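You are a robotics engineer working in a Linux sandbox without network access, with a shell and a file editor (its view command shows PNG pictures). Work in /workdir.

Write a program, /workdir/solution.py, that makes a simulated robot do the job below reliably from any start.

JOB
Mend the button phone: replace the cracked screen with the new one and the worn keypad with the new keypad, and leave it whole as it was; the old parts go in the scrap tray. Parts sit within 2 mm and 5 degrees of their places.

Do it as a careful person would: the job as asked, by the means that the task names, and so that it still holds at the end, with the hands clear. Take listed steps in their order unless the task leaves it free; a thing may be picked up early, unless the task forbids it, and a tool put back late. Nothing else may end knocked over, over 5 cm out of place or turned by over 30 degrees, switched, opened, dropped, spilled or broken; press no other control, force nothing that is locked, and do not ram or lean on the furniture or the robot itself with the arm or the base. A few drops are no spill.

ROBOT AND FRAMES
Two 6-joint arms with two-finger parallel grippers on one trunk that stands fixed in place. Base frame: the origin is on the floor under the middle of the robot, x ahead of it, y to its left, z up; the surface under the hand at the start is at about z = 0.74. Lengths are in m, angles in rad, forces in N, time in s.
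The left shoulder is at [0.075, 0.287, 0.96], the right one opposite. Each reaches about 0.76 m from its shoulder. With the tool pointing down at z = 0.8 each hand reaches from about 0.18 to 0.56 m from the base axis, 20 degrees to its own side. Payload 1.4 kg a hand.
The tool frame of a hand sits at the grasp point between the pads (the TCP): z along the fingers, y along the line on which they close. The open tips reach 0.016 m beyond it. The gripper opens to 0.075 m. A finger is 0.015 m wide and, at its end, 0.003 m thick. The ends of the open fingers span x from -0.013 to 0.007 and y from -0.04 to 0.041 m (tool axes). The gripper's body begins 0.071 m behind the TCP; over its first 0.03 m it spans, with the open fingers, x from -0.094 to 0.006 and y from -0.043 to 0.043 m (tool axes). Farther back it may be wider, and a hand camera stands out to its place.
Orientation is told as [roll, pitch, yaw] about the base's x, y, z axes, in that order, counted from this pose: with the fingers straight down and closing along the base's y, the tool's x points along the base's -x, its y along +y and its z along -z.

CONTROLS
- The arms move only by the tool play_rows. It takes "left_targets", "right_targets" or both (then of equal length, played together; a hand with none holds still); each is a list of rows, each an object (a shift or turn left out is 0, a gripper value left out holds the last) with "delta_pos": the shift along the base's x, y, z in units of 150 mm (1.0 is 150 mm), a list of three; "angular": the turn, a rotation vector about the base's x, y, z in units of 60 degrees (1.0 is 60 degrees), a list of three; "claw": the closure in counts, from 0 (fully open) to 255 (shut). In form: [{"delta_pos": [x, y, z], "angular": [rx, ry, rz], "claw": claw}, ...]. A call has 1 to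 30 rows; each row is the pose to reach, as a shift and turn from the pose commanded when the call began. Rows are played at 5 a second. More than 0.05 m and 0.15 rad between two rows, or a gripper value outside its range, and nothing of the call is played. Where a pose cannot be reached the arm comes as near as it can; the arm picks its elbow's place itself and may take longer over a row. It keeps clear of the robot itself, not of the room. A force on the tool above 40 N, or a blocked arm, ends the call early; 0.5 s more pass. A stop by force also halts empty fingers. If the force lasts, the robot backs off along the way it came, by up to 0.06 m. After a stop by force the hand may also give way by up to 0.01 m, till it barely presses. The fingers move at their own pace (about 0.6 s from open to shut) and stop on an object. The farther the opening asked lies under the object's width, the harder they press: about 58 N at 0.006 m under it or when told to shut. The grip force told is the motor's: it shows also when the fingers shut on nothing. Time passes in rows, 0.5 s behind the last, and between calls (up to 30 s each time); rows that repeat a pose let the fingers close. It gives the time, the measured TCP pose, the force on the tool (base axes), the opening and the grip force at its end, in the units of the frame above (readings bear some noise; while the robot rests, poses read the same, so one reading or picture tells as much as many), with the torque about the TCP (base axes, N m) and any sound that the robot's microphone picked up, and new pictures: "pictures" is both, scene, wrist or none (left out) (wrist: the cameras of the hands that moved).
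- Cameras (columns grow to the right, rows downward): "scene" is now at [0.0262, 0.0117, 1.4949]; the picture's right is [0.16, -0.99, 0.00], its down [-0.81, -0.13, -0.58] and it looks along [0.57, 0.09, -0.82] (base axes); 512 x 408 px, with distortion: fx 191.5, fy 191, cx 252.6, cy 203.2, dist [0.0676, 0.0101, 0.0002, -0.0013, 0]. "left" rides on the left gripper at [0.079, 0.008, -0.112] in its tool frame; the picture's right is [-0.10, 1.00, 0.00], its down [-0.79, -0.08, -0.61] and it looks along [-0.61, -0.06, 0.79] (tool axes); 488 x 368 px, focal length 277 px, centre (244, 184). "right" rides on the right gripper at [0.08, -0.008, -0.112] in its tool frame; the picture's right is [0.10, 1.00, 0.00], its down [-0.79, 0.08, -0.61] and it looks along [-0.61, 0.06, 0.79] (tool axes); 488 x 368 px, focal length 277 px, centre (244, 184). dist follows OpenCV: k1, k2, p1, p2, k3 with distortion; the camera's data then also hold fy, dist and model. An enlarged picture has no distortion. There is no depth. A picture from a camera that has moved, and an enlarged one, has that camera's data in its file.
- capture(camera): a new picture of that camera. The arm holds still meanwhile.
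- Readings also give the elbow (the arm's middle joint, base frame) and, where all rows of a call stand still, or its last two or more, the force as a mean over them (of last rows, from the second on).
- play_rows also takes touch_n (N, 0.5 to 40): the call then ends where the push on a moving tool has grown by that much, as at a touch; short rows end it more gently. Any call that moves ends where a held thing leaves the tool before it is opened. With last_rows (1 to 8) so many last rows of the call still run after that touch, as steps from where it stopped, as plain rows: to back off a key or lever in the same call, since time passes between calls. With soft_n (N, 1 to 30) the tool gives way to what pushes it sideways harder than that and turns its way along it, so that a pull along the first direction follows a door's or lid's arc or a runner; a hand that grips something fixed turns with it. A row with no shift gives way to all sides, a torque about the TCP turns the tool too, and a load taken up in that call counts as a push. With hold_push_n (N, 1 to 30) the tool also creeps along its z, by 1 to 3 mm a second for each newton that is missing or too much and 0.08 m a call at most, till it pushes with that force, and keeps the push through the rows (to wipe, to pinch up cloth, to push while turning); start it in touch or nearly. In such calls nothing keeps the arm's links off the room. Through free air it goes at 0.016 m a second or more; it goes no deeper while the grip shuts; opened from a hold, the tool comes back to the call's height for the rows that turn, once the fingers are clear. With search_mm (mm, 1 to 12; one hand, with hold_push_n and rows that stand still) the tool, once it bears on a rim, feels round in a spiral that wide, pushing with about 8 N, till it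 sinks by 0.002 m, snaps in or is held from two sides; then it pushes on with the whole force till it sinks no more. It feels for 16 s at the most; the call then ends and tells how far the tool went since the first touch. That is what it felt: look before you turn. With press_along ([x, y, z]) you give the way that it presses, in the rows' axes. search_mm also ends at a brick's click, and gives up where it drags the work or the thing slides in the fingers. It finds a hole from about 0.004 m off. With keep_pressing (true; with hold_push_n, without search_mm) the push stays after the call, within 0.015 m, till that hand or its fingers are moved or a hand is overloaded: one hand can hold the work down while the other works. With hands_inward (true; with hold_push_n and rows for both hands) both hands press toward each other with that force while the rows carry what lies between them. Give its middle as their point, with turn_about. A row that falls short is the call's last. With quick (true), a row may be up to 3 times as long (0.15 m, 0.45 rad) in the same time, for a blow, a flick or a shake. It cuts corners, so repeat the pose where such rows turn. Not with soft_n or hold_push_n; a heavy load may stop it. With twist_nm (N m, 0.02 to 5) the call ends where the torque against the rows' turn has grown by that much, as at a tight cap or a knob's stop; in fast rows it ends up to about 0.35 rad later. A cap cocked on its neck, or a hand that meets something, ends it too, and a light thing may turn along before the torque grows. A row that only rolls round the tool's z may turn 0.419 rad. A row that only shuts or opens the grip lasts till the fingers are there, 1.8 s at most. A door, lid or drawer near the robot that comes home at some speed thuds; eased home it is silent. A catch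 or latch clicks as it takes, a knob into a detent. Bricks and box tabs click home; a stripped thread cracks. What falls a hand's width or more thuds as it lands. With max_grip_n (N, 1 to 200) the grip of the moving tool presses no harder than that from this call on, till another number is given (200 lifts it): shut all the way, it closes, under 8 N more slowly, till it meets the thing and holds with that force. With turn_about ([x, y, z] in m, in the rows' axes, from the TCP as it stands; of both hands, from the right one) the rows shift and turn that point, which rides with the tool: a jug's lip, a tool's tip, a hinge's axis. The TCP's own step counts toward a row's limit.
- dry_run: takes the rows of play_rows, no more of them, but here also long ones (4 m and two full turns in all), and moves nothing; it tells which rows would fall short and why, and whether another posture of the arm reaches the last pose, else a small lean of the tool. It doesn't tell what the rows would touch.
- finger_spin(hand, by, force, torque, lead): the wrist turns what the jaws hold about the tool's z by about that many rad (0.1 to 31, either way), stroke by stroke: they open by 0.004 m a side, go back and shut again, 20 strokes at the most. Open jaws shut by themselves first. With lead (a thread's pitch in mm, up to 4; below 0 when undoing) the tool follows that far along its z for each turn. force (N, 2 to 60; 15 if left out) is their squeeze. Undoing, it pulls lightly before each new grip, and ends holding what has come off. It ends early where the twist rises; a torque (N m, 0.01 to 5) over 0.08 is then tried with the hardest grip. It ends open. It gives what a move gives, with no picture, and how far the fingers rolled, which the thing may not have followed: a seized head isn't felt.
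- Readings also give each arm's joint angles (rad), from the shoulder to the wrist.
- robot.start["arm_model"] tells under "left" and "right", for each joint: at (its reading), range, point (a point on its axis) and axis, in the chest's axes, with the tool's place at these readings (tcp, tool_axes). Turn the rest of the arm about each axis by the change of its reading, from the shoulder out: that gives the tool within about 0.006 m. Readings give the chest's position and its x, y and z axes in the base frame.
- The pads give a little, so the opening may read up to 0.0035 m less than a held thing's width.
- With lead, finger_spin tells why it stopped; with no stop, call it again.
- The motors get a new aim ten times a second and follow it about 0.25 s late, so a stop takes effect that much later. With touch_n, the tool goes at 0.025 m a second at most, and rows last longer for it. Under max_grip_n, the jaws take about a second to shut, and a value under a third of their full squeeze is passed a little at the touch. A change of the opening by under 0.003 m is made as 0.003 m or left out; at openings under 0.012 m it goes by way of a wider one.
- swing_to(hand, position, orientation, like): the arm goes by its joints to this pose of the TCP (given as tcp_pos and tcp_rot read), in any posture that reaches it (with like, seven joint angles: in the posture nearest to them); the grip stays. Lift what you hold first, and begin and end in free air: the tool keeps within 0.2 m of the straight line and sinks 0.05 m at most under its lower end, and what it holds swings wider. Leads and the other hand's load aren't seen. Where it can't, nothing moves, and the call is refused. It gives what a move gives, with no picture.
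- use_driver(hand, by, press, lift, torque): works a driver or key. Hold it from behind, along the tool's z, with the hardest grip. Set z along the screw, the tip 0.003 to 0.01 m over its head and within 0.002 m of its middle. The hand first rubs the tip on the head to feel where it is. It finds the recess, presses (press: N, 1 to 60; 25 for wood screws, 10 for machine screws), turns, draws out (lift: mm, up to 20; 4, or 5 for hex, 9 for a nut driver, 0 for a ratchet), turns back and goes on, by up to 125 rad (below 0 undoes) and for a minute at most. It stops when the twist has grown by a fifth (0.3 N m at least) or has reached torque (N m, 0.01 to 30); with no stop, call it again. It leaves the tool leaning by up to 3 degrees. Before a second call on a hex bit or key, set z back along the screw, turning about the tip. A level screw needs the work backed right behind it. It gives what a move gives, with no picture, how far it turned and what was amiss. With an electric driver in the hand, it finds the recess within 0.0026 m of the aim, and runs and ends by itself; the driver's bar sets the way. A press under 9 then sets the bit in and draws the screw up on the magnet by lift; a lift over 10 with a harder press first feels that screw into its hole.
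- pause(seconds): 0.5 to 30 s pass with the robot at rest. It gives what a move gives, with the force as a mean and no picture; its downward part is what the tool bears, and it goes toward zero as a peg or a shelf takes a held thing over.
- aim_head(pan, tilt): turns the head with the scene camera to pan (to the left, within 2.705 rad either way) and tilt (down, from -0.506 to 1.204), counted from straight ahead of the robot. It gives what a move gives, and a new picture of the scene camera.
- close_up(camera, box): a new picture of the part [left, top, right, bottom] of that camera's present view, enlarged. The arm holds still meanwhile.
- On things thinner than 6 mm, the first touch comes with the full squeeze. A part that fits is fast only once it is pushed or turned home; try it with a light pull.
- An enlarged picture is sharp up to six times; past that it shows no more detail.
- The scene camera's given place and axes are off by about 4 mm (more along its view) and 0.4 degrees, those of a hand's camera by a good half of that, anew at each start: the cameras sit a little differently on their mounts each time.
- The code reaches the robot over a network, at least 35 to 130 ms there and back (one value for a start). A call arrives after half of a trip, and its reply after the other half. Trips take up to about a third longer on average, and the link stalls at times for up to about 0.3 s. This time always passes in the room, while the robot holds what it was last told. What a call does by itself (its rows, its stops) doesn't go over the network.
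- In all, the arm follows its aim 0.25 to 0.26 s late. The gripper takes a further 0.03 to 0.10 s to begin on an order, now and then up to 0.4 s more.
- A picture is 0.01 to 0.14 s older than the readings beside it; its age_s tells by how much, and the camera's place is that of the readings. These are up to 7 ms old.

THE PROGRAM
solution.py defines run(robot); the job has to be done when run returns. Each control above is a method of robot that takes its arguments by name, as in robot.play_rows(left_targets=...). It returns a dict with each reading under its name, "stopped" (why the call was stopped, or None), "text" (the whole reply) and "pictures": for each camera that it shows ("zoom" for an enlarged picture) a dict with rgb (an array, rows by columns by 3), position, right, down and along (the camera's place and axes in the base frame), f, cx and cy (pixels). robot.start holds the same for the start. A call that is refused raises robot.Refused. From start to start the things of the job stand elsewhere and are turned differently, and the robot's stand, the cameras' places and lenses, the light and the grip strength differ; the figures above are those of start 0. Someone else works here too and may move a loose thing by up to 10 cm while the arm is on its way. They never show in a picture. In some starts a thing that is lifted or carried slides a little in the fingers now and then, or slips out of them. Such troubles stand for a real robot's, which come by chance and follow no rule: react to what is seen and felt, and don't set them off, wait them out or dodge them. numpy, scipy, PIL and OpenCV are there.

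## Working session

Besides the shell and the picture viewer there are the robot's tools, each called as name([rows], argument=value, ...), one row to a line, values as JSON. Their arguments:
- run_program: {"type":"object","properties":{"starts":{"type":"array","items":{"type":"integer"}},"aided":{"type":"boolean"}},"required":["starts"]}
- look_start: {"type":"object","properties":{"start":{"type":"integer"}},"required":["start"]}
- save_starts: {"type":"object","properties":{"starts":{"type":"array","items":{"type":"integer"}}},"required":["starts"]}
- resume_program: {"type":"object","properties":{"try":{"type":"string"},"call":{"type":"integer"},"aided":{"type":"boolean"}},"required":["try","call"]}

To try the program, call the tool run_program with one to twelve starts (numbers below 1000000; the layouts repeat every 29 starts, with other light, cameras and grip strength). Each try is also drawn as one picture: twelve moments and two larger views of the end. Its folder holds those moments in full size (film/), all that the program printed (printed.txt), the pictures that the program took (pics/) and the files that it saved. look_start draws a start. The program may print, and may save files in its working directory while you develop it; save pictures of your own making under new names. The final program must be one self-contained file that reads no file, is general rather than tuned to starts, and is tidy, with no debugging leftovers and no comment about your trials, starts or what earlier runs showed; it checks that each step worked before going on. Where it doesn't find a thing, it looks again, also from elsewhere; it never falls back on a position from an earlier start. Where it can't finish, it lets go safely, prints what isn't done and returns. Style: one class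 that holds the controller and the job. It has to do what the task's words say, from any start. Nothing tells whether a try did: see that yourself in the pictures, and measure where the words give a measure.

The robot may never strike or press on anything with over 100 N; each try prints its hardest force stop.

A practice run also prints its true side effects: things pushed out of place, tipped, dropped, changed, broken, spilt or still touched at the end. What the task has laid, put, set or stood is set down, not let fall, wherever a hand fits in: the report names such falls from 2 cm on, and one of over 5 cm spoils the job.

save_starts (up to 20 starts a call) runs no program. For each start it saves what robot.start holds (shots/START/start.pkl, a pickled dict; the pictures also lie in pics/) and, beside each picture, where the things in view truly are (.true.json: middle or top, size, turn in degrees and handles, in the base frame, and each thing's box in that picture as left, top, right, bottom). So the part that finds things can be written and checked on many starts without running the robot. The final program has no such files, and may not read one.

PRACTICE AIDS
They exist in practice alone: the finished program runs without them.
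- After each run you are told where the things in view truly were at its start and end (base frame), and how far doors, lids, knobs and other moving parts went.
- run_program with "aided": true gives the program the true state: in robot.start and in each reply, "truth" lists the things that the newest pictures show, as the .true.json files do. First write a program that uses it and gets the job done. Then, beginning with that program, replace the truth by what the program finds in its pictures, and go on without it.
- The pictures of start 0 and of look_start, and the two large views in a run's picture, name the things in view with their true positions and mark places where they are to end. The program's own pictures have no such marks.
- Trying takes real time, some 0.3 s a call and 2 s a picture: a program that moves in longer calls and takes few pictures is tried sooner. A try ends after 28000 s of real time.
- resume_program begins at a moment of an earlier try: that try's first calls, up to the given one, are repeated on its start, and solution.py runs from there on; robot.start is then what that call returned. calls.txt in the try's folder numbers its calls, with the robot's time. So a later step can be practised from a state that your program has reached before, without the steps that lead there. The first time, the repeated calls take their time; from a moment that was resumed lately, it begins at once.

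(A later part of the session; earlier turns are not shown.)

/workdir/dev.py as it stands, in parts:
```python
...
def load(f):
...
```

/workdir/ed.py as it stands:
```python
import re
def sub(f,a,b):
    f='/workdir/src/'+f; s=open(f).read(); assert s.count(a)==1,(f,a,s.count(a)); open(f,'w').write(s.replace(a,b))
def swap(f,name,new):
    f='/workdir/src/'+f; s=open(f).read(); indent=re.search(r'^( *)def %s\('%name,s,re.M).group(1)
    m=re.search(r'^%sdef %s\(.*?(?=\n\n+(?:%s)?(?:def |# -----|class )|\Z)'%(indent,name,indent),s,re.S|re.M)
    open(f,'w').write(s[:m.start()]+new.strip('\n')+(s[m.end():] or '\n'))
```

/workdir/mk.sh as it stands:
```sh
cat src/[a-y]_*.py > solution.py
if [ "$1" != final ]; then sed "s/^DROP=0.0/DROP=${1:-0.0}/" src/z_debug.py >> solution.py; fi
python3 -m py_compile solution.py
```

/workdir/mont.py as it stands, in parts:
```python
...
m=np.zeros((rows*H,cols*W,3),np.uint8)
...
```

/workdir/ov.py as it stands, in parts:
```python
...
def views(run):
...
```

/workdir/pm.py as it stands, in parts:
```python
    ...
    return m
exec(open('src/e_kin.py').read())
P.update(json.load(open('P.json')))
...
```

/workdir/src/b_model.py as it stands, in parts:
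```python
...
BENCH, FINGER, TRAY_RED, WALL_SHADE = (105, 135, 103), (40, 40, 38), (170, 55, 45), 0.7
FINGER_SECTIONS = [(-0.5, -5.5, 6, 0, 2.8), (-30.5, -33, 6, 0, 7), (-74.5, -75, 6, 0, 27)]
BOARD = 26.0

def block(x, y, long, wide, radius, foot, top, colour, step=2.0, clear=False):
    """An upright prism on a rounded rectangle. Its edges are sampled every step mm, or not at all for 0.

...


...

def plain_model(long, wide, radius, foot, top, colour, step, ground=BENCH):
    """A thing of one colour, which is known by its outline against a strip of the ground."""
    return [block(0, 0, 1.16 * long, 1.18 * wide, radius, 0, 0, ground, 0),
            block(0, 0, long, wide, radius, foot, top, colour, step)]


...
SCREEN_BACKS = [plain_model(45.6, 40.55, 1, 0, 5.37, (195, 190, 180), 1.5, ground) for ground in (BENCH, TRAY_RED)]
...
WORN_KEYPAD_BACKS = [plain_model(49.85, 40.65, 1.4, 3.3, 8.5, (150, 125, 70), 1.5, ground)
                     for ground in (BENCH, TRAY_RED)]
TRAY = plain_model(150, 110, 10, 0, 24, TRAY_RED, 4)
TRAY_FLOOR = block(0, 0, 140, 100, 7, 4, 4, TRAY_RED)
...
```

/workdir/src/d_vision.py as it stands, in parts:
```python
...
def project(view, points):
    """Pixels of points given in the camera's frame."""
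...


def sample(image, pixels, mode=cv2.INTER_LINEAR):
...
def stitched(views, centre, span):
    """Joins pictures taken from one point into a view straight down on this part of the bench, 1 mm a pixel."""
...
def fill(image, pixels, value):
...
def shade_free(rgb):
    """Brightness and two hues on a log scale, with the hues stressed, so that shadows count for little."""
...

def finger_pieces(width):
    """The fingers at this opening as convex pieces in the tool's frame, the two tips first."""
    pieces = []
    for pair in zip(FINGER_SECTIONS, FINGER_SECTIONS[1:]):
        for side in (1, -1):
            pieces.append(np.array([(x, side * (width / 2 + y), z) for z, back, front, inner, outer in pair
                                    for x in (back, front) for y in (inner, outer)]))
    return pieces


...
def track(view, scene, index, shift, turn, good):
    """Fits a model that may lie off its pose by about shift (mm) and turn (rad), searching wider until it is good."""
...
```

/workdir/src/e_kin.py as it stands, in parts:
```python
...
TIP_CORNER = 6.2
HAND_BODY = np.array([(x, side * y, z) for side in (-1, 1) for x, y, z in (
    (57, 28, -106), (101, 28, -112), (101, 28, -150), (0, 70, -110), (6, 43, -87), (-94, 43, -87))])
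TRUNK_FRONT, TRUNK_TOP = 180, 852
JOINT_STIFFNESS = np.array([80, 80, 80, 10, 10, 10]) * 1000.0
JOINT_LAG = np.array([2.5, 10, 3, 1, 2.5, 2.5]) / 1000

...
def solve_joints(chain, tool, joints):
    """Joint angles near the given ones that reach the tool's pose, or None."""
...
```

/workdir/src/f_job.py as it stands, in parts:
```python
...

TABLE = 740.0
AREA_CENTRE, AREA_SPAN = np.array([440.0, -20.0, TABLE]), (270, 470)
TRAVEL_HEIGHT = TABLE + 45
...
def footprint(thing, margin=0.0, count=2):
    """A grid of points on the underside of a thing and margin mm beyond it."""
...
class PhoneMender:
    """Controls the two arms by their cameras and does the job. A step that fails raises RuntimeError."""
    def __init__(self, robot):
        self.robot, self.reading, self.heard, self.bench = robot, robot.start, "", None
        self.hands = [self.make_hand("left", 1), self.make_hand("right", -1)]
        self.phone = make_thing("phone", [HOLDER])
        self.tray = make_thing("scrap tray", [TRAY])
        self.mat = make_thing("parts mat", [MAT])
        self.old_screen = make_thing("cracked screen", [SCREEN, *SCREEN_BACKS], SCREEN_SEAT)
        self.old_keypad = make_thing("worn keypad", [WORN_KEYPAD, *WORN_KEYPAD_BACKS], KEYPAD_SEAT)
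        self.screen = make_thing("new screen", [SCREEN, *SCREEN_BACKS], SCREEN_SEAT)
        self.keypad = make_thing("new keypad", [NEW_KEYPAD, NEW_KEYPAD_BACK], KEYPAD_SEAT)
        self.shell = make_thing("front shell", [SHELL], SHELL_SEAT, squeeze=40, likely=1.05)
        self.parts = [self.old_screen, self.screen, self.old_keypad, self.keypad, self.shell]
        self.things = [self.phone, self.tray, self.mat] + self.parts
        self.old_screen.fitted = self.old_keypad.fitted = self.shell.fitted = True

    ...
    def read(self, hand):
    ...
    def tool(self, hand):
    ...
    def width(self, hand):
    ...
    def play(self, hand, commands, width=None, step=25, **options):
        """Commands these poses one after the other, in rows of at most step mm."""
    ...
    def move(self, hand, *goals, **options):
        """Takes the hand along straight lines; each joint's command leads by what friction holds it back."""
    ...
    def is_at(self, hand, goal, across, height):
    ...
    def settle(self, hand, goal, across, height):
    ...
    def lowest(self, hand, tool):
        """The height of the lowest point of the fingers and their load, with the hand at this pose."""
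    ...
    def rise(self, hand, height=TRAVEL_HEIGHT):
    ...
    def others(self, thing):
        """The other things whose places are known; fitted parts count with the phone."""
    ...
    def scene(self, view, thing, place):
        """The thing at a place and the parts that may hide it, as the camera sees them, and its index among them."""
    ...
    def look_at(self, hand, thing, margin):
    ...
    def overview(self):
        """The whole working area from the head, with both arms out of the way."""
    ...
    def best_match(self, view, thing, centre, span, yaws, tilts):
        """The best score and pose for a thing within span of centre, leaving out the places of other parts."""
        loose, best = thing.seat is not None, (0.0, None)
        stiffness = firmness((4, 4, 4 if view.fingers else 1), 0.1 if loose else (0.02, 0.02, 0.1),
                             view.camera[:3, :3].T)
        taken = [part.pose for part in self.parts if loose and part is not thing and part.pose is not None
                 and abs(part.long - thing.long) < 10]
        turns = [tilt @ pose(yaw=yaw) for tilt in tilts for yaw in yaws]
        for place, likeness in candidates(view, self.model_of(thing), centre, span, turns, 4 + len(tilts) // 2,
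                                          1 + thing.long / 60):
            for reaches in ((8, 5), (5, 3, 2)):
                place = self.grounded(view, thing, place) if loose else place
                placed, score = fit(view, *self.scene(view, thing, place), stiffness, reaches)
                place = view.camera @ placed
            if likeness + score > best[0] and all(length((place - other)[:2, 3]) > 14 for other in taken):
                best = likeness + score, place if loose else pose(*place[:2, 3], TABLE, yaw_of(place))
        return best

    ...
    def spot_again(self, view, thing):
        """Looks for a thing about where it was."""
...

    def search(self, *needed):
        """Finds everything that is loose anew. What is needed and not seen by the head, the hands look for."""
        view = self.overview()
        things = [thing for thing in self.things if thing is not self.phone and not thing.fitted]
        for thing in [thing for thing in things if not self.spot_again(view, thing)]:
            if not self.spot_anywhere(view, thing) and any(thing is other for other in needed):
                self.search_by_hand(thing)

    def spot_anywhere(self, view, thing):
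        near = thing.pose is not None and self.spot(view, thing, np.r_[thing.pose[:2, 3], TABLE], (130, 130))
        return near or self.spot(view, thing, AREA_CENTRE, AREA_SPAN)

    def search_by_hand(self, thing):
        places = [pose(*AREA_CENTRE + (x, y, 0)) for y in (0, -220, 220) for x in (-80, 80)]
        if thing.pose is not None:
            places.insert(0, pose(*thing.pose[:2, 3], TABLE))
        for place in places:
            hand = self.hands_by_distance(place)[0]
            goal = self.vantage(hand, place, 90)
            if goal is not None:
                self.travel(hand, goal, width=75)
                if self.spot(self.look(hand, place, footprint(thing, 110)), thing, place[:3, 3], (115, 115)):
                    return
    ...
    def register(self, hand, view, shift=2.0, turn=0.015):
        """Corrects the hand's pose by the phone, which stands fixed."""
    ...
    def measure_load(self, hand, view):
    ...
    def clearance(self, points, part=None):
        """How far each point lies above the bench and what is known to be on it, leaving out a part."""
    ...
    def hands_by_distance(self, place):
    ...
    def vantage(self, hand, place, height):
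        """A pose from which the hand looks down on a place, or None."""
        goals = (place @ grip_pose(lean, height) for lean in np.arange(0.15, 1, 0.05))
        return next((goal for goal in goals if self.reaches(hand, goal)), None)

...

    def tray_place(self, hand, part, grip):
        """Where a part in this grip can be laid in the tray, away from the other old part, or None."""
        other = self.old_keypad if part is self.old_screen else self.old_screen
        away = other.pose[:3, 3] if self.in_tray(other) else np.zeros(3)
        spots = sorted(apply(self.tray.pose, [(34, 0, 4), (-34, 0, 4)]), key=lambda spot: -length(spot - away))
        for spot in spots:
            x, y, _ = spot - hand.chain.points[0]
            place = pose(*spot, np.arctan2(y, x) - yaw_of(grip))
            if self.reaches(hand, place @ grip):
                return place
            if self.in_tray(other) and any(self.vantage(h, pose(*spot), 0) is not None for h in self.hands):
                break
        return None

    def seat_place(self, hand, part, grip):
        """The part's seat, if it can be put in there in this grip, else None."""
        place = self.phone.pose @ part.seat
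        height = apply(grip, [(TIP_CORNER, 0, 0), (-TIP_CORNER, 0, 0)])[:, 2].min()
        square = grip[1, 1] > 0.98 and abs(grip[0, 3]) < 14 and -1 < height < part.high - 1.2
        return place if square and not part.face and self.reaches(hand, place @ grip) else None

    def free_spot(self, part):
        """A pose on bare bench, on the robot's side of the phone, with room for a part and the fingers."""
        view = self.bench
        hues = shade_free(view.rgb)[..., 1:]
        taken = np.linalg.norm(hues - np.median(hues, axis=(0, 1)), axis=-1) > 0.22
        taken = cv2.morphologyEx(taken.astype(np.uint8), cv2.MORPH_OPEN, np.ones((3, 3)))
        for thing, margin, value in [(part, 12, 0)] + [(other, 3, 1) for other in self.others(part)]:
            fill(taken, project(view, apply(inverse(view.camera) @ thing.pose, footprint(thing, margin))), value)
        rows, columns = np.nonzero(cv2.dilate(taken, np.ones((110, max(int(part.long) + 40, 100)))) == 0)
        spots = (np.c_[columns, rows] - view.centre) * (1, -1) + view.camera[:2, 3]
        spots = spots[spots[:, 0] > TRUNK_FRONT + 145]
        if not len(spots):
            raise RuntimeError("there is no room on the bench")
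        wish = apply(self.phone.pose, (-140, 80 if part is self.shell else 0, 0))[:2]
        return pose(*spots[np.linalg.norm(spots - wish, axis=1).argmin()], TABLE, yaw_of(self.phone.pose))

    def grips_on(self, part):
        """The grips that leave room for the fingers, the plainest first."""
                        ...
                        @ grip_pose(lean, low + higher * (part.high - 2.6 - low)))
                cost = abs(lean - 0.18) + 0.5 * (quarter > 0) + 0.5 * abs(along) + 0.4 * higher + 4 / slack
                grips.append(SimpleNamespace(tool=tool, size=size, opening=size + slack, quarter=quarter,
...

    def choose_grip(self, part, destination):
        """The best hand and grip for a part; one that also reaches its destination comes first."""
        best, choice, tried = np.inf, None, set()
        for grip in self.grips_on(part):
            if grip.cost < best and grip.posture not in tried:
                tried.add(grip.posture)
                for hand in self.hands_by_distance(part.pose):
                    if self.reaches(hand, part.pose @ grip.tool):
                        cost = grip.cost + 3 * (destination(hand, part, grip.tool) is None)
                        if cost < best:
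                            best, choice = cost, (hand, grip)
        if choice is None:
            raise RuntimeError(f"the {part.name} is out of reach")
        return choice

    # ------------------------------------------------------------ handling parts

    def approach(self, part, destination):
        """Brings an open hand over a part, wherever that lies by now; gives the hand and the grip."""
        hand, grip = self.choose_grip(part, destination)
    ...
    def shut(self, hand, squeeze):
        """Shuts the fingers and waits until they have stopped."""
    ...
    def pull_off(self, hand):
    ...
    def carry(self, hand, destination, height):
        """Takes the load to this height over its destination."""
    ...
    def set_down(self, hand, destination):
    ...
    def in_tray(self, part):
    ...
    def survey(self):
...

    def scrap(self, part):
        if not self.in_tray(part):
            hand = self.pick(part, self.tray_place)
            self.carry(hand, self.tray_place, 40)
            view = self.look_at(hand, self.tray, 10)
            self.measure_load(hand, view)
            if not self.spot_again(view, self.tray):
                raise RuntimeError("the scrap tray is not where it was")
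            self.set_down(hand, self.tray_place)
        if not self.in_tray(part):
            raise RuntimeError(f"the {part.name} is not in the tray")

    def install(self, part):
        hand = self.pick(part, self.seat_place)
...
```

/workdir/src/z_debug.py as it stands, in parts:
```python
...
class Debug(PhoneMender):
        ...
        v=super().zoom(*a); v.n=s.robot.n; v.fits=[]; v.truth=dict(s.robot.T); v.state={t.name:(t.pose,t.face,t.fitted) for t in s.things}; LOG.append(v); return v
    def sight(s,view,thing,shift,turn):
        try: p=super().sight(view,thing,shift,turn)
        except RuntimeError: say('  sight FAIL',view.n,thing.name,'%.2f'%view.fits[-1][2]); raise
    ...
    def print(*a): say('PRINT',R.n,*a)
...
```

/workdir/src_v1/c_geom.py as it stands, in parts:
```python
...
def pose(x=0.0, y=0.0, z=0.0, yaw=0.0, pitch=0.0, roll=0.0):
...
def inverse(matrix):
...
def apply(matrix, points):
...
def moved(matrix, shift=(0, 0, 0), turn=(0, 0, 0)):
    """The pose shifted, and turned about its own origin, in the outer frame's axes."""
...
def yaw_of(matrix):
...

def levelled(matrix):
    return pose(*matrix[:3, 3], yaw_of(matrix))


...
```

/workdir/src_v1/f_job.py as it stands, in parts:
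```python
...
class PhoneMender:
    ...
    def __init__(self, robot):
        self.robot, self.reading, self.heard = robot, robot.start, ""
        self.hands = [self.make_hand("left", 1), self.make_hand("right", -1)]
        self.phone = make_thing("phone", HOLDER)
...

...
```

```bash
cd /workdir && python3 - <<'E'
from ed import *
J='f_job.py'
sub('b_model.py','''def plain_model(long, wide, radius, foot, top, colour, step, ground=BENCH):
    """A thing of one colour, which is known by its outline against a strip of the ground."""
    return [block(0, 0, 1.16 * long, 1.18 * wide, radius, 0, 0, ground, 0),''','''def plain_model(long, wide, radius, foot, top, colour, step):
    """A thing of one colour, which is known by its outline against a strip of bench."""
    return [block(0, 0, 1.16 * long, 1.18 * wide, radius, 0, 0, BENCH, 0),''')
s=open('src/b_model.py').read(); s=s[:s.index('SCREEN_BACKS')]+'''SCREEN_BACK = plain_model(45.6, 40.55, 1, 0, 5.37, (195, 190, 180), 1.5)
NEW_KEYPAD_BACK = plain_model(49.85, 40.65, 1.4, 3.3, 8.5, (160, 160, 156), 1.5)
WORN_KEYPAD_BACK = plain_model(49.85, 40.65, 1.4, 3.3, 8.5, (150, 125, 70), 1.5)
'''+s[s.index('TRAY = plain'):]; open('src/b_model.py','w').write(s)
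s=open('src/'+J).read().replace('*SCREEN_BACKS','SCREEN_BACK').replace('*WORN_KEYPAD_BACKS','WORN_KEYPAD_BACK'); open('src/'+J,'w').write(s)
sub('d_vision.py','''def finger_pieces(''','''def hues_against_bench(rgb):
    """How much redder and bluer each pixel is than the bench, which fills most of the picture."""
    hues = shade_free(rgb)[..., 1:]
    return hues - np.median(hues[rgb.any(axis=-1)], axis=0)


def finger_pieces(''')
swap(J,'search','''
    def search(self, *needed):
        """Finds everything that is loose anew. What is needed and not seen by the head, the hands look for."""
        view, lost = self.overview(), []
        for group in ([self.tray, self.mat], [part for part in self.parts if not part.fitted]):
            gone = [thing for thing in group if not (self.spot_again(view, thing) or self.spot_in_tray(view, thing))]
            lost += [thing.name for thing in gone if not self.spot_anywhere(view, thing)]
        for thing in needed:
            if thing.name in lost:
                self.search_by_hand(thing)

    def spot_in_tray(self, view, thing):
        """Looks for an old part in the tray by its colour, however it lies there."""
        if self.tray.pose is None or (thing is not self.old_screen and thing is not self.old_keypad):
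            return False
        floor = apply(self.tray.pose @ pose(z=8), footprint(self.tray, -8, 40))
        red, blue = sample(hues_against_bench(view.rgb), project(view, apply(inverse(view.camera), floor))[None])[0].T
        shows = (red < 0.9) & ((blue < -0.4) if thing is self.old_keypad else (red > 0.12) & (blue > -0.15))
        if shows.mean() > 0.05:
            thing.pose = pose(*np.median(floor[shows], axis=0)[:2], TABLE + 4)
        return shows.mean() > 0.05
''')
swap(J,'sight','''
    def sight(self, view, thing, shift, turn, least=0.5):
        """The pose of a thing in a picture, where it is known within about shift and turn."""
        placed, score = track(view, *self.scene(view, thing, thing.pose), shift, turn, 0.72)
        if score < least:
            raise RuntimeError(f"the {thing.name} is not where it was")
        return view.camera @ placed
''')
swap(J,'reaches','''
    def bend(self, hand, tool):
        """The elbow's angle with the hand at this pose; 0 where the hand's body is not free or a joint has no room."""
        body = apply(tool, HAND_BODY)
        if np.any((body[:, 0] < TRUNK_FRONT) & (body[:, 2] < TRUNK_TOP)) or self.clearance(body, hand.load).min() < 4:
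            return 0.0
        joints = solve_joints(hand.chain, tool, hand.chain.at)
        if joints is None or np.any(np.abs(joints - hand.chain.limits.T) < JOINT_ROOM):
            return 0.0
        return joints[2]

    def reaches(self, hand, tool):
        """Whether the hand gets to this pose and to the air above it."""
        return self.bend(hand, tool) > 0 and self.bend(hand, moved(tool, (0, 0, TABLE + 100 - tool[2, 3]))) > 0
''')
sub('e_kin.py','JOINT_LAG =','JOINT_ROOM = np.array([0.15, 0.15, 0.55, 0.1, 0.15, 0.15])\nJOINT_LAG =')
sub(J,'np.arange(0.15, 1, 0.05))\n        return','np.arange(0.15, 0.78, 0.06))\n        return')
swap(J,'tray_place','''
    def tray_place(self, hand, part, grip):
        """Where a part in this grip can be laid in the tray, or None."""
        spot = apply(self.tray.pose, self.tray_spot)
        x, y, _ = spot - hand.chain.points[0]
        place = pose(*spot, np.arctan2(y, x) - yaw_of(grip))
        return place if self.reaches(hand, place @ grip) else None
''')
swap(J,'seat_place','''
    def seat_place(self, hand, part, grip):
        """The part's seat, if it can be put in there in this grip, in good view and with a steady arm, else None."""
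        place = self.phone.pose @ part.seat
        height = apply(grip, [(TIP_CORNER, 0, 0), (-TIP_CORNER, 0, 0)])[:, 2].min()
        square = grip[1, 1] > 0.98 and grip[2, 2] < -0.78 and abs(grip[0, 3]) < 16 and -1 < height < part.high - 1.2
        return place if square and not part.face and self.bend(hand, place @ grip) > 0.9 else None
''')
swap(J,'free_spot','''
    def free_tray_spot(self, part):
        """The end of the tray for a part: away from the other old part, else from the robot, and within reach."""
        other = self.old_keypad if part is self.old_screen else self.old_screen
        away = apply(inverse(self.tray.pose), other.pose[:3, 3] * self.in_tray(other))[0]
        for x in np.copysign(34, away) * np.array([-1, 0, 1]):
            if any(self.vantage(hand, pose(*apply(self.tray.pose, (x, 0, 4))), 0) is not None for hand in self.hands):
                return x, 0, 4
        raise RuntimeError("the scrap tray is out of reach")

    def free_spot(self, part):
        """A pose on bare bench, on the robot's side of the phone, with room for a part and the fingers."""
        view = self.bench
        taken = np.linalg.norm(hues_against_bench(view.rgb), axis=-1) > 0.22
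        taken = cv2.morphologyEx(taken.astype(np.uint8), cv2.MORPH_OPEN, np.ones((3, 3)))
        for thing, margin, value in [(part, 12, 0)] + [(other, 0, 1) for other in self.others(part)]:
            fill(taken, project(view, apply(inverse(view.camera) @ thing.pose, footprint(thing, margin))), value)
        rows, columns = np.nonzero(cv2.dilate(taken, np.ones((96, max(int(part.long) + 30, 90)))) == 0)
        if not len(rows):
            raise RuntimeError("there is no room on the bench")
        spots = (np.c_[columns, rows] - view.centre) * (1, -1) + view.camera[:2, 3]
        wish = apply(self.phone.pose, (-135, 90 if part is self.shell else 0, 0))[:2]
        costs = np.linalg.norm(spots - wish, axis=1) + 2 * np.maximum(TRUNK_FRONT + 145 - spots[:, 0], 0)
        return pose(*spots[costs.argmin()], TABLE, yaw_of(self.phone.pose))
''')
swap(J,'choose_grip','''
    def choose_grip(self, part, destination):
        """The best hand and grip for a part. It should also reach the destination, and with the elbow well bent."""
        best, choice, tried = np.inf, None, set()
        for grip in self.grips_on(part):
            if grip.cost >= best or grip.posture in tried:
                continue
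            tried.add(grip.posture)
            for hand in self.hands_by_distance(part.pose):
                if self.reaches(hand, part.pose @ grip.tool):
                    place = destination(hand, part, grip.tool)
                    bend = min(self.bend(hand, end @ grip.tool) for end in (part.pose, place) if end is not None)
                    cost = grip.cost + 3 * (place is None) + max(1.2 - bend, 0)
                    if cost < best:
                        best, choice = cost, (hand, grip)
        if choice is None:
            raise RuntimeError(f"the {part.name} is out of reach")
        return choice
''')
sub(J,'''cost = abs(lean - 0.18) + 0.5 * (quarter > 0) + 0.5 * abs(along) + 0.4 * higher + 4 / slack''',
'''cost = (abs(lean - 0.18) + 3 * max(lean - 0.54, 0) + 0.5 * (quarter > 0) + 0.8 * abs(along)
                        + 0.4 * higher + 4 / slack)''')
swap(J,'pick','''
    def line_up(self, hand, part, grip, gap):
        """Brings the open fingers to gap mm above the grip, by the hand's camera."""
        aim, enough = ((2, 2.5), (4, 5)) if gap else ((0.8, 0.5), (1.5, 0.7))
        self.move(hand, part.pose @ pose(z=gap + 1) @ grip.tool, width=grip.opening)
        for _ in range(4):
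            self.settle(hand, part.pose @ pose(z=gap) @ grip.tool, *aim)
            view = self.look_at(hand, part, 20)
            if part.fitted:
                self.register(hand, view)
            else:
                part.pose = self.sight(view, part, 3.0, 0.03)
            if self.is_at(hand, part.pose @ pose(z=gap) @ grip.tool, *enough):
                return

    def grasp(self, hand, part, grip):
        """Shuts the fingers on the part, anew if they miss it or come to hold it too high or too low."""
        self.line_up(hand, part, grip, 11)
        for allowed in (1.3, 1.6, 4):
            self.line_up(hand, part, grip, 0)
            self.shut(hand, part.squeeze)
            if -3.5 < self.width(hand) - grip.size < 1.5 and self.is_at(hand, part.pose @ grip.tool, 6, allowed):
                hand.load, hand.held = part, inverse(self.tool(hand)) @ part.pose
                hand.held[1, 3] = 0
                return
            self.play(hand, [hand.command] * 3, width=grip.opening)
        raise RuntimeError(f"the fingers missed the {part.name}")

    def pick(self, part, destination):
        """Grips a part by two sides and lifts it; gives the hand that holds it."""
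        part.spare = self.free_spot(part)
        hand, grip = self.approach(part, destination)
        part.missed.append(grip.quarter)
        self.grasp(hand, part, grip)
        if part is self.shell:
            self.pull_off(hand)
        part.fitted = False
        self.rise(hand, self.lowest(hand, self.tool(hand)) + 13)
        self.measure_load(hand, self.look_at(hand, part, 12))
        part.missed.clear()
        return hand
''')
swap(J,'scrap','''
    def scrap(self, part):
        if not self.in_tray(part):
            self.tray_spot = self.free_tray_spot(part)
            hand = self.pick(part, self.tray_place)
            self.carry(hand, self.tray_place, 40)
            view = self.look_at(hand, self.tray, 10)
            self.measure_load(hand, view)
            self.tray.pose = standing(self.sight(view, self.tray, 8, 0.03, least=0.72))
            self.set_down(hand, self.tray_place)
        if not self.in_tray(part):
            raise RuntimeError(f"the {part.name} is not in the tray")
''')
swap('c_geom.py','levelled','''
def standing(matrix):
    return pose(*matrix[:2, 3], TABLE, yaw_of(matrix))
''')
sub(J,'pose(*place[:2, 3], TABLE, yaw_of(place))','standing(place)')
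sub(J,'TABLE = 740.0\n','')
sub('b_model.py','BOARD = 26.0','TABLE, BOARD = 740.0, 26.0')
sub(J,'''self.robot, self.reading, self.heard, self.bench = robot, robot.start, "", None''','''self.robot, self.reading, self.heard = robot, robot.start, ""
        self.bench = self.tray_spot = None''')
sub('z_debug.py','''def sight(s,view,thing,shift,turn):
        try: p=super().sight(view,thing,shift,turn)''','''def sight(s,view,thing,shift,turn,**k):
        try: p=super().sight(view,thing,shift,turn,**k)''')
E
bash mk.sh; cat > tplan.py <<'E'
from drops import *
for run in ('021_start22','021_start23','019_start17','019_start19'):
    V=views(run); r=pickle.load(open('shots/%s/start.pkl'%run[9:],'rb')); m=PhoneMender(SimpleNamespace(start=r))
    O=[v for v in V.values() if not v.fingers]
    m.bench=stitched(O[:2],AREA_CENTRE,np.add(AREA_SPAN,50)); m.overview=lambda: m.bench; m.survey()
    for v in(m.bench,stitched(O[-2:],AREA_CENTRE,np.add(AREA_SPAN,50))):
        floor = apply(m.tray.pose @ pose(z=8), footprint(m.tray, -8, 40)); red, blue = sample(hues_against_bench(v.rgb), project(v, apply(inverse(v.camera), floor))[None])[0].T
        k=(red<0.9)&(blue<-0.4); s=(red<0.9)&(red>0.12)&(blue>-0.15); print(np.percentile(red,[1,50]),k.mean(),s.mean(),[np.median(np.c_[red,blue][x],axis=0) for x in(k,s) if x.any()])
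    o=[]
    for p,d in((m.shell,m.bench_place),(m.old_screen,m.tray_place),(m.old_keypad,m.tray_place),(m.screen,m.seat_place),(m.keypad,m.seat_place),(m.shell,m.seat_place)):
        p.spare=m.free_spot(p); m.tray_spot=m.free_tray_spot(p); h,g=m.choose_grip(p,d); p.pose=d(h,p,g.tool); o.append('%s %.2f %s'%(h.name[0],g.posture[1],p.pose[:2,3].astype(int)));  p.fitted=d==m.seat_place
    print(o)
E
python3 tplan.py 2>&1 | tail -12
```

```text
[1.24 1.53] 0.0 0.0 []
[0.17 1.45] 0.158125 0.1175 [array([ 0.51, -0.68], dtype=float32), array([0.28, 0.12], dtype=float32)]
['r 0.18 [335   6]', 'l 0.60 [510 112]', 'r 0.54 [442 111]', 'r 0.36 [495 -85]', 'r 0.18 [443 -84]', 'r 0.18 [469 -84]']
[1.3  1.57] 0.0 0.0 []
[0.16 1.55] 0.0125 0.115625 [array([ 0.65, -0.74], dtype=float32), array([0.28, 0.12], dtype=float32)]
['l 0.42 [380 111]', 'l 0.54 [554 220]', 'l 0.36 [486 221]', 'r 0.54 [540  21]', 'r 0.48 [488  21]', 'l 0.42 [514  21]']
[1.28 1.52] 0.0 0.0 []
[0.43 1.49] 0.160625 0.0 [array([ 0.44, -0.52], dtype=float32)]
['r 0.24 [333  57]', 'l 0.54 [505 165]', 'l 0.36 [437 164]', 'r 0.36 [494 -32]', 'r 0.18 [442 -33]', 'r 0.24 [468 -33]']
[1.27 1.54] 0.0 0.0 []
[0.45 1.53] 0.07375 0.0 [array([ 0.5 , -0.65], dtype=float32)]
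['r 0.24 [336  57]', 'l 0.54 [511 166]', 'l 0.36 [443 167]', 'r 0.36 [496 -32]', 'r 0.18 [444 -32]', 'r 0.24 [470 -32]']
```

```bash
cd /workdir && python3 - <<'E'
from ed import *
sub('f_job.py','''        if shows.mean() > 0.05:
            thing.pose = pose(*np.median(floor[shows], axis=0)[:2], TABLE + 4)
        return shows.mean() > 0.05''','''        if shows.mean() < (0.03 if self.in_tray(thing) else 0.09):
            return False
        thing.pose = pose(*np.median(floor[shows], axis=0)[:2], TABLE + 4)
        return True''')
E
bash mk.sh
```

```text
(no output)
```

run_program(starts=[21,22,23], aided=true)

```text
start 21: the program ran to its end; ended at 481 s after 413 calls; force stops 0; side effects: none; picture: runs/024_start21/film.png
truly, at the start (base frame, m): new screen middle [0.47, -0.158, 0.756], turned -104.0 degrees; new keypad middle [0.388, -0.138, 0.757], turned -104.0 degrees; front shell middle [0.47, 0.02, 0.77], turned -90.0 degrees; cracked screen middle [0.496, 0.02, 0.769], turned -90.0 degrees; worn keypad middle [0.444, 0.02, 0.77], turned -90.0 degrees; mend scrap top [0.475, 0.22, 0.744], turned -90.0 degrees; small parts mat middle [0.429, -0.148, 0.746], turned -104.0 degrees; scrap tray middle [0.475, 0.22, 0.752], turned -90.0 degrees; press plate middle [0.445, -0.392, 0.756], turned -90.0 degrees; thumb nut middle [0.547, -0.32, 0.747], turned 0.0 degrees; leaflet middle [0.718, 0.103, 0.873], turned -107.0 degrees; thumb nut middle [0.547, -0.375, 0.747], turned 0.0 degrees
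truly, at the end (base frame, m): new screen middle [0.496, 0.02, 0.769], turned -90.0 degrees; new keypad middle [0.444, 0.02, 0.77], turned -90.0 degrees; front shell middle [0.47, 0.02, 0.77], turned -90.0 degrees; cracked screen middle [0.509, 0.212, 0.747], turned -100.0 degrees; worn keypad middle [0.441, 0.214, 0.748], turned -104.0 degrees; mend scrap top [0.474, 0.212, 0.744], turned -91.0 degrees; press plate middle [0.445, -0.392, 0.756], turned -90.0 degrees; press base middle [0.445, -0.6, 0.767], turned -90.0 degrees; thumb nut middle [0.547, -0.375, 0.747], turned 0.0 degrees; thumb nut middle [0.547, -0.43, 0.747], turned 0.0 degrees; scrap tray middle [0.474, 0.212, 0.752], turned -91.0 degrees; thumb nut middle [0.547, -0.32, 0.747], turned 0.0 degrees; thumb nut middle [0.547, -0.485, 0.747], turned 0.0 degrees; small parts mat middle [0.429, -0.148, 0.746], turned -104.0 degrees
304 the front shell does not sit in its place; 413 The phone is mended.

start 22: the program ran to its end; ended at 415 s after 355 calls; force stops 0; side effects: none; picture: runs/024_start22/film.png
truly, at the start (base frame, m): new screen middle [0.575, -0.279, 0.756], turned -118.0 degrees; new keypad middle [0.501, -0.239, 0.757], turned -118.0 degrees; front shell middle [0.47, -0.08, 0.77], turned -90.0 degrees; cracked screen middle [0.496, -0.08, 0.769], turned -90.0 degrees; worn keypad middle [0.444, -0.08, 0.77], turned -90.0 degrees; mend scrap top [0.475, 0.12, 0.744], turned -90.0 degrees; small parts mat middle [0.538, -0.259, 0.746], turned -118.0 degrees; scrap tray middle [0.475, 0.12, 0.752], turned -90.0 degrees; press plate middle [0.445, -0.492, 0.756], turned -90.0 degrees; thumb nut middle [0.547, -0.42, 0.747], turned 0.0 degrees;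 thumb nut middle [0.547, -0.475, 0.747], turned 0.0 degrees; thumb nut middle [0.547, -0.53, 0.747], turned 0.0 degrees
truly, at the end (base frame, m): new screen middle [0.496, -0.08, 0.769], turned -90.0 degrees; new keypad middle [0.444, -0.08, 0.77], turned -90.0 degrees; front shell middle [0.47, -0.08, 0.77], turned -90.0 degrees; cracked screen middle [0.516, 0.119, 0.747], turned -111.0 degrees; worn keypad middle [0.449, 0.124, 0.748], turned -42.0 degrees; mend scrap top [0.477, 0.119, 0.744], turned -90.0 degrees; press plate middle [0.445, -0.492, 0.756], turned -90.0 degrees; thumb nut middle [0.547, -0.42, 0.747], turned 0.0 degrees; thumb nut middle [0.547, -0.475, 0.747], turned 0.0 degrees; thumb nut middle [0.547, -0.53, 0.747], turned 0.0 degrees; small parts mat middle [0.538, -0.259, 0.746], turned -118.0 degrees; thumb nut middle [0.547, -0.585, 0.747], turned 0.0 degrees; press base middle [0.445, -0.7, 0.767], turned -90.0 degrees; scrap tray middle [0.477, 0.119, 0.752], turned -90.0 degrees
50 the front shell slipped out of the fingers; 355 The phone is mended.

start 23: the program ran to its end; ended at 380 s after 342 calls; force stops 0; side effects: none; picture: runs/024_start23/film.png
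truly, at the start (base frame, m): new screen middle [0.514, -0.117, 0.756], turned -98.0 degrees; new keypad middle [0.431, -0.106, 0.757], turned -98.0 degrees; front shell middle [0.52, 0.02, 0.77], turned -90.0 degrees; cracked screen middle [0.546, 0.02, 0.769], turned -90.0 degrees; worn keypad middle [0.494, 0.02, 0.77], turned -90.0 degrees; mend scrap top [0.525, 0.22, 0.744], turned -90.0 degrees; small parts mat middle [0.472, -0.111, 0.746], turned -98.0 degrees; scrap tray middle [0.525, 0.22, 0.752], turned -90.0 degrees; press plate middle [0.495, -0.392, 0.756], turned -90.0 degrees; thumb nut middle [0.597, -0.32, 0.747], turned 0.0 degrees; thumb nut middle [0.597, -0.375, 0.747], turned 0.0 degrees
truly, at the end (base frame, m): new screen middle [0.546, 0.02, 0.769], turned -90.0 degrees; new keypad middle [0.494, 0.02, 0.77], turned -90.0 degrees; front shell middle [0.52, 0.02, 0.77], turned -90.0 degrees; cracked screen middle [0.567, 0.219, 0.747], turned -99.0 degrees; worn keypad middle [0.495, 0.22, 0.748], turned -99.0 degrees; mend scrap top [0.525, 0.22, 0.744], turned -90.0 degrees; press plate middle [0.495, -0.392, 0.756], turned -90.0 degrees; press base middle [0.495, -0.6, 0.767], turned -90.0 degrees; scrap tray middle [0.525, 0.22, 0.752], turned -90.0 degrees; thumb nut middle [0.597, -0.375, 0.747], turned 0.0 degrees; thumb nut middle [0.597, -0.43, 0.747], turned 0.0 degrees; thumb nut middle [0.597, -0.32, 0.747], turned 0.0 degrees; thumb nut middle [0.597, -0.485, 0.747], turned 0.0 degrees; small parts mat middle [0.472, -0.111, 0.746], turned -98.0 degrees
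342 The phone is mended.
```

```bash
cd /workdir; grep -E "tray|lower|GRIP.*(crack|worn)" runs/024_start21/log.txt | cut -c1-150 | head -14; awk '/GRIP.*front shell/{n++} n>=3' runs/024_start21/log.txt | grep -E "MISFIT|press|!!|PRINT|picked" | cut -c1-150
```

```text
  spot o8 scrap tray True [1.73] [473.3 221.4 740.0   0.0   0.0 179.7] 
  lower 4 [-1.3, -0.3, 6.6] z 737.7
GRIP 42 cracked screen [493.8  20.7 766.0   0.0   0.0   0.2] left [0.0, 0.36, 0.0] z 3.4 open 18 cost 0.4 0s
GRIP 46 cracked screen [493.8  20.7 766.0   0.0   0.0   0.2] left [0.0, 0.36, 0.0] z 3.4 open 18 cost 0.4 0s
  sight 62 scrap tray 1.00 [ 0.3 -1.9 -3.5 -0.1 -0.1  0.3]
  lower 4 [-1.4, -0.8, 4.6] z 741.5
GRIP 73 worn keypad [441.8  20.5 766.0   0.0   0.0   0.2] left [0.0, 0.18, 0.0] z 2.3 open 18 cost 0.2 0s
GRIP 77 worn keypad [441.8  20.5 766.0   0.0   0.0   0.2] left [0.0, 0.18, 0.0] z 2.3 open 18 cost 0.2 0s
  sight 97 scrap tray 0.89 [ 0.1 -8.1 -3.4 -0.4  0.2 -0.8]
  lower 4 [-1.5, 1.0, 4.0] z 741.4
  spot o113 scrap tray True [1.5] [-1.1  1.9  0.0  0.0  0.0 -0.2] 
  spot o309 scrap tray True [1.47] [ 0.0  0.1  0.0  0.0  0.0 -0.0] 
  spot o413 scrap tray True [1.49] [ 0.0 -0.2  0.0  0.0  0.0  0.1] 
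 picked 265 w 49.0 corner [-4.2  0.0  3.2] [ -0.3 -17.4   0.0]
  press 4 [-1.1, 0.1, 2.0] [-0.2  0.4 -0.3  0.1  0.1  0.0]
 MISFIT 295 insert front shell [0.7 0.9 1.7] [0.39, 0.12, 0.86, -0.83, -0.45, -0.31] [0.47, 0.02, 0.771] 1
  press 9 [-0.4, 1.3, 8.3] [-0.7  0.5 -0.9  0.1  0.2  0.1]
  press 14 [0.0, -0.5, 14.4] [-0.7 -0.6 -1.0  0.1  0.1 -0.1]
  !! 298 play_rows None ['heard: snap']
  press 19 [-2.1, 0.2, 18.4] [-1.0 -0.0 -1.7  0.2  0.2 -0.1]
  press 14 [-0.7, 1.3, 14.2] [ 0.6 -0.8  0.7  0.1  0.1 -0.2]
  press 9 [-0.8, 0.7, 8.7] [ 0.7  0.3  0.8 -0.1 -0.1  0.1]
  press 4 [-0.9, 1.0, 5.1] [ 0.9 -0.4  0.7 -0.0 -0.1  0.0]
 MISFIT 304 install front shell [1.9 1.1 1.8] [-1.07, -0.31, 1.14, -0.61, 0.41, -0.86] [0.47, 0.02, 0.77] 0
PRINT 304 Mishap: the front shell does not sit in its place
  !! 332 play_rows None ['heard: pop']
 picked 334 w 49.0 corner [-5.9 -0.0  4.0] [  0.1 -16.0  -0.9]
  press 4 [0.7, 0.1, 2.8] [-0.7 -0.0 -0.3 -0.0 -0.1  0.0]
 MISFIT 355 insert front shell [2.7 2.6 3.3] [-2.41, 0.43, 2.61, -0.2, -0.61, 0.38] [0.47, 0.02, 0.771] 1
  press 4 [0.3, -1.0, 5.3] [-0.5  0.2 -0.5  0.0  0.0  0.0]
 MISFIT 399 insert front shell [1.0 2.0 2.1] [-0.88, 0.36, 1.96, 0.07, 0.08, 0.02] [0.47, 0.02, 0.771] 0
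  press 9 [-0.9, -0.3, 7.2] [-0.6 -0.2 -0.9  0.1  0.1 -0.0]
  press 14 [-0.1, 0.3, 12.6] [-0.8 -0.0 -0.9 -0.1  0.0 -0.0]
  !! 402 play_rows None ['heard: snap']
  press 19 [0.3, -1.4, 18.9] [-0.4  0.0 -1.6  0.0  0.0  0.0]
  press 14 [-1.0, 0.5, 12.7] [ 0.6 -0.3  0.5 -0.1 -0.2 -0.1]
  press 9 [0.0, 0.2, 10.1] [ 0.5 -0.2  0.7 -0.0 -0.1  0.0]
  press 4 [-1.6, 1.6, 2.3] [ 0.8  0.2  0.5 -0.1 -0.2  0.1]
 MISFIT 408 install front shell [0.7 0.8 1.1] [-0.69, 0.11, 0.76, 0.12, 0.29, 0.06] [0.47, 0.02, 0.77] 0
PRINT 413 The phone is mended.
```

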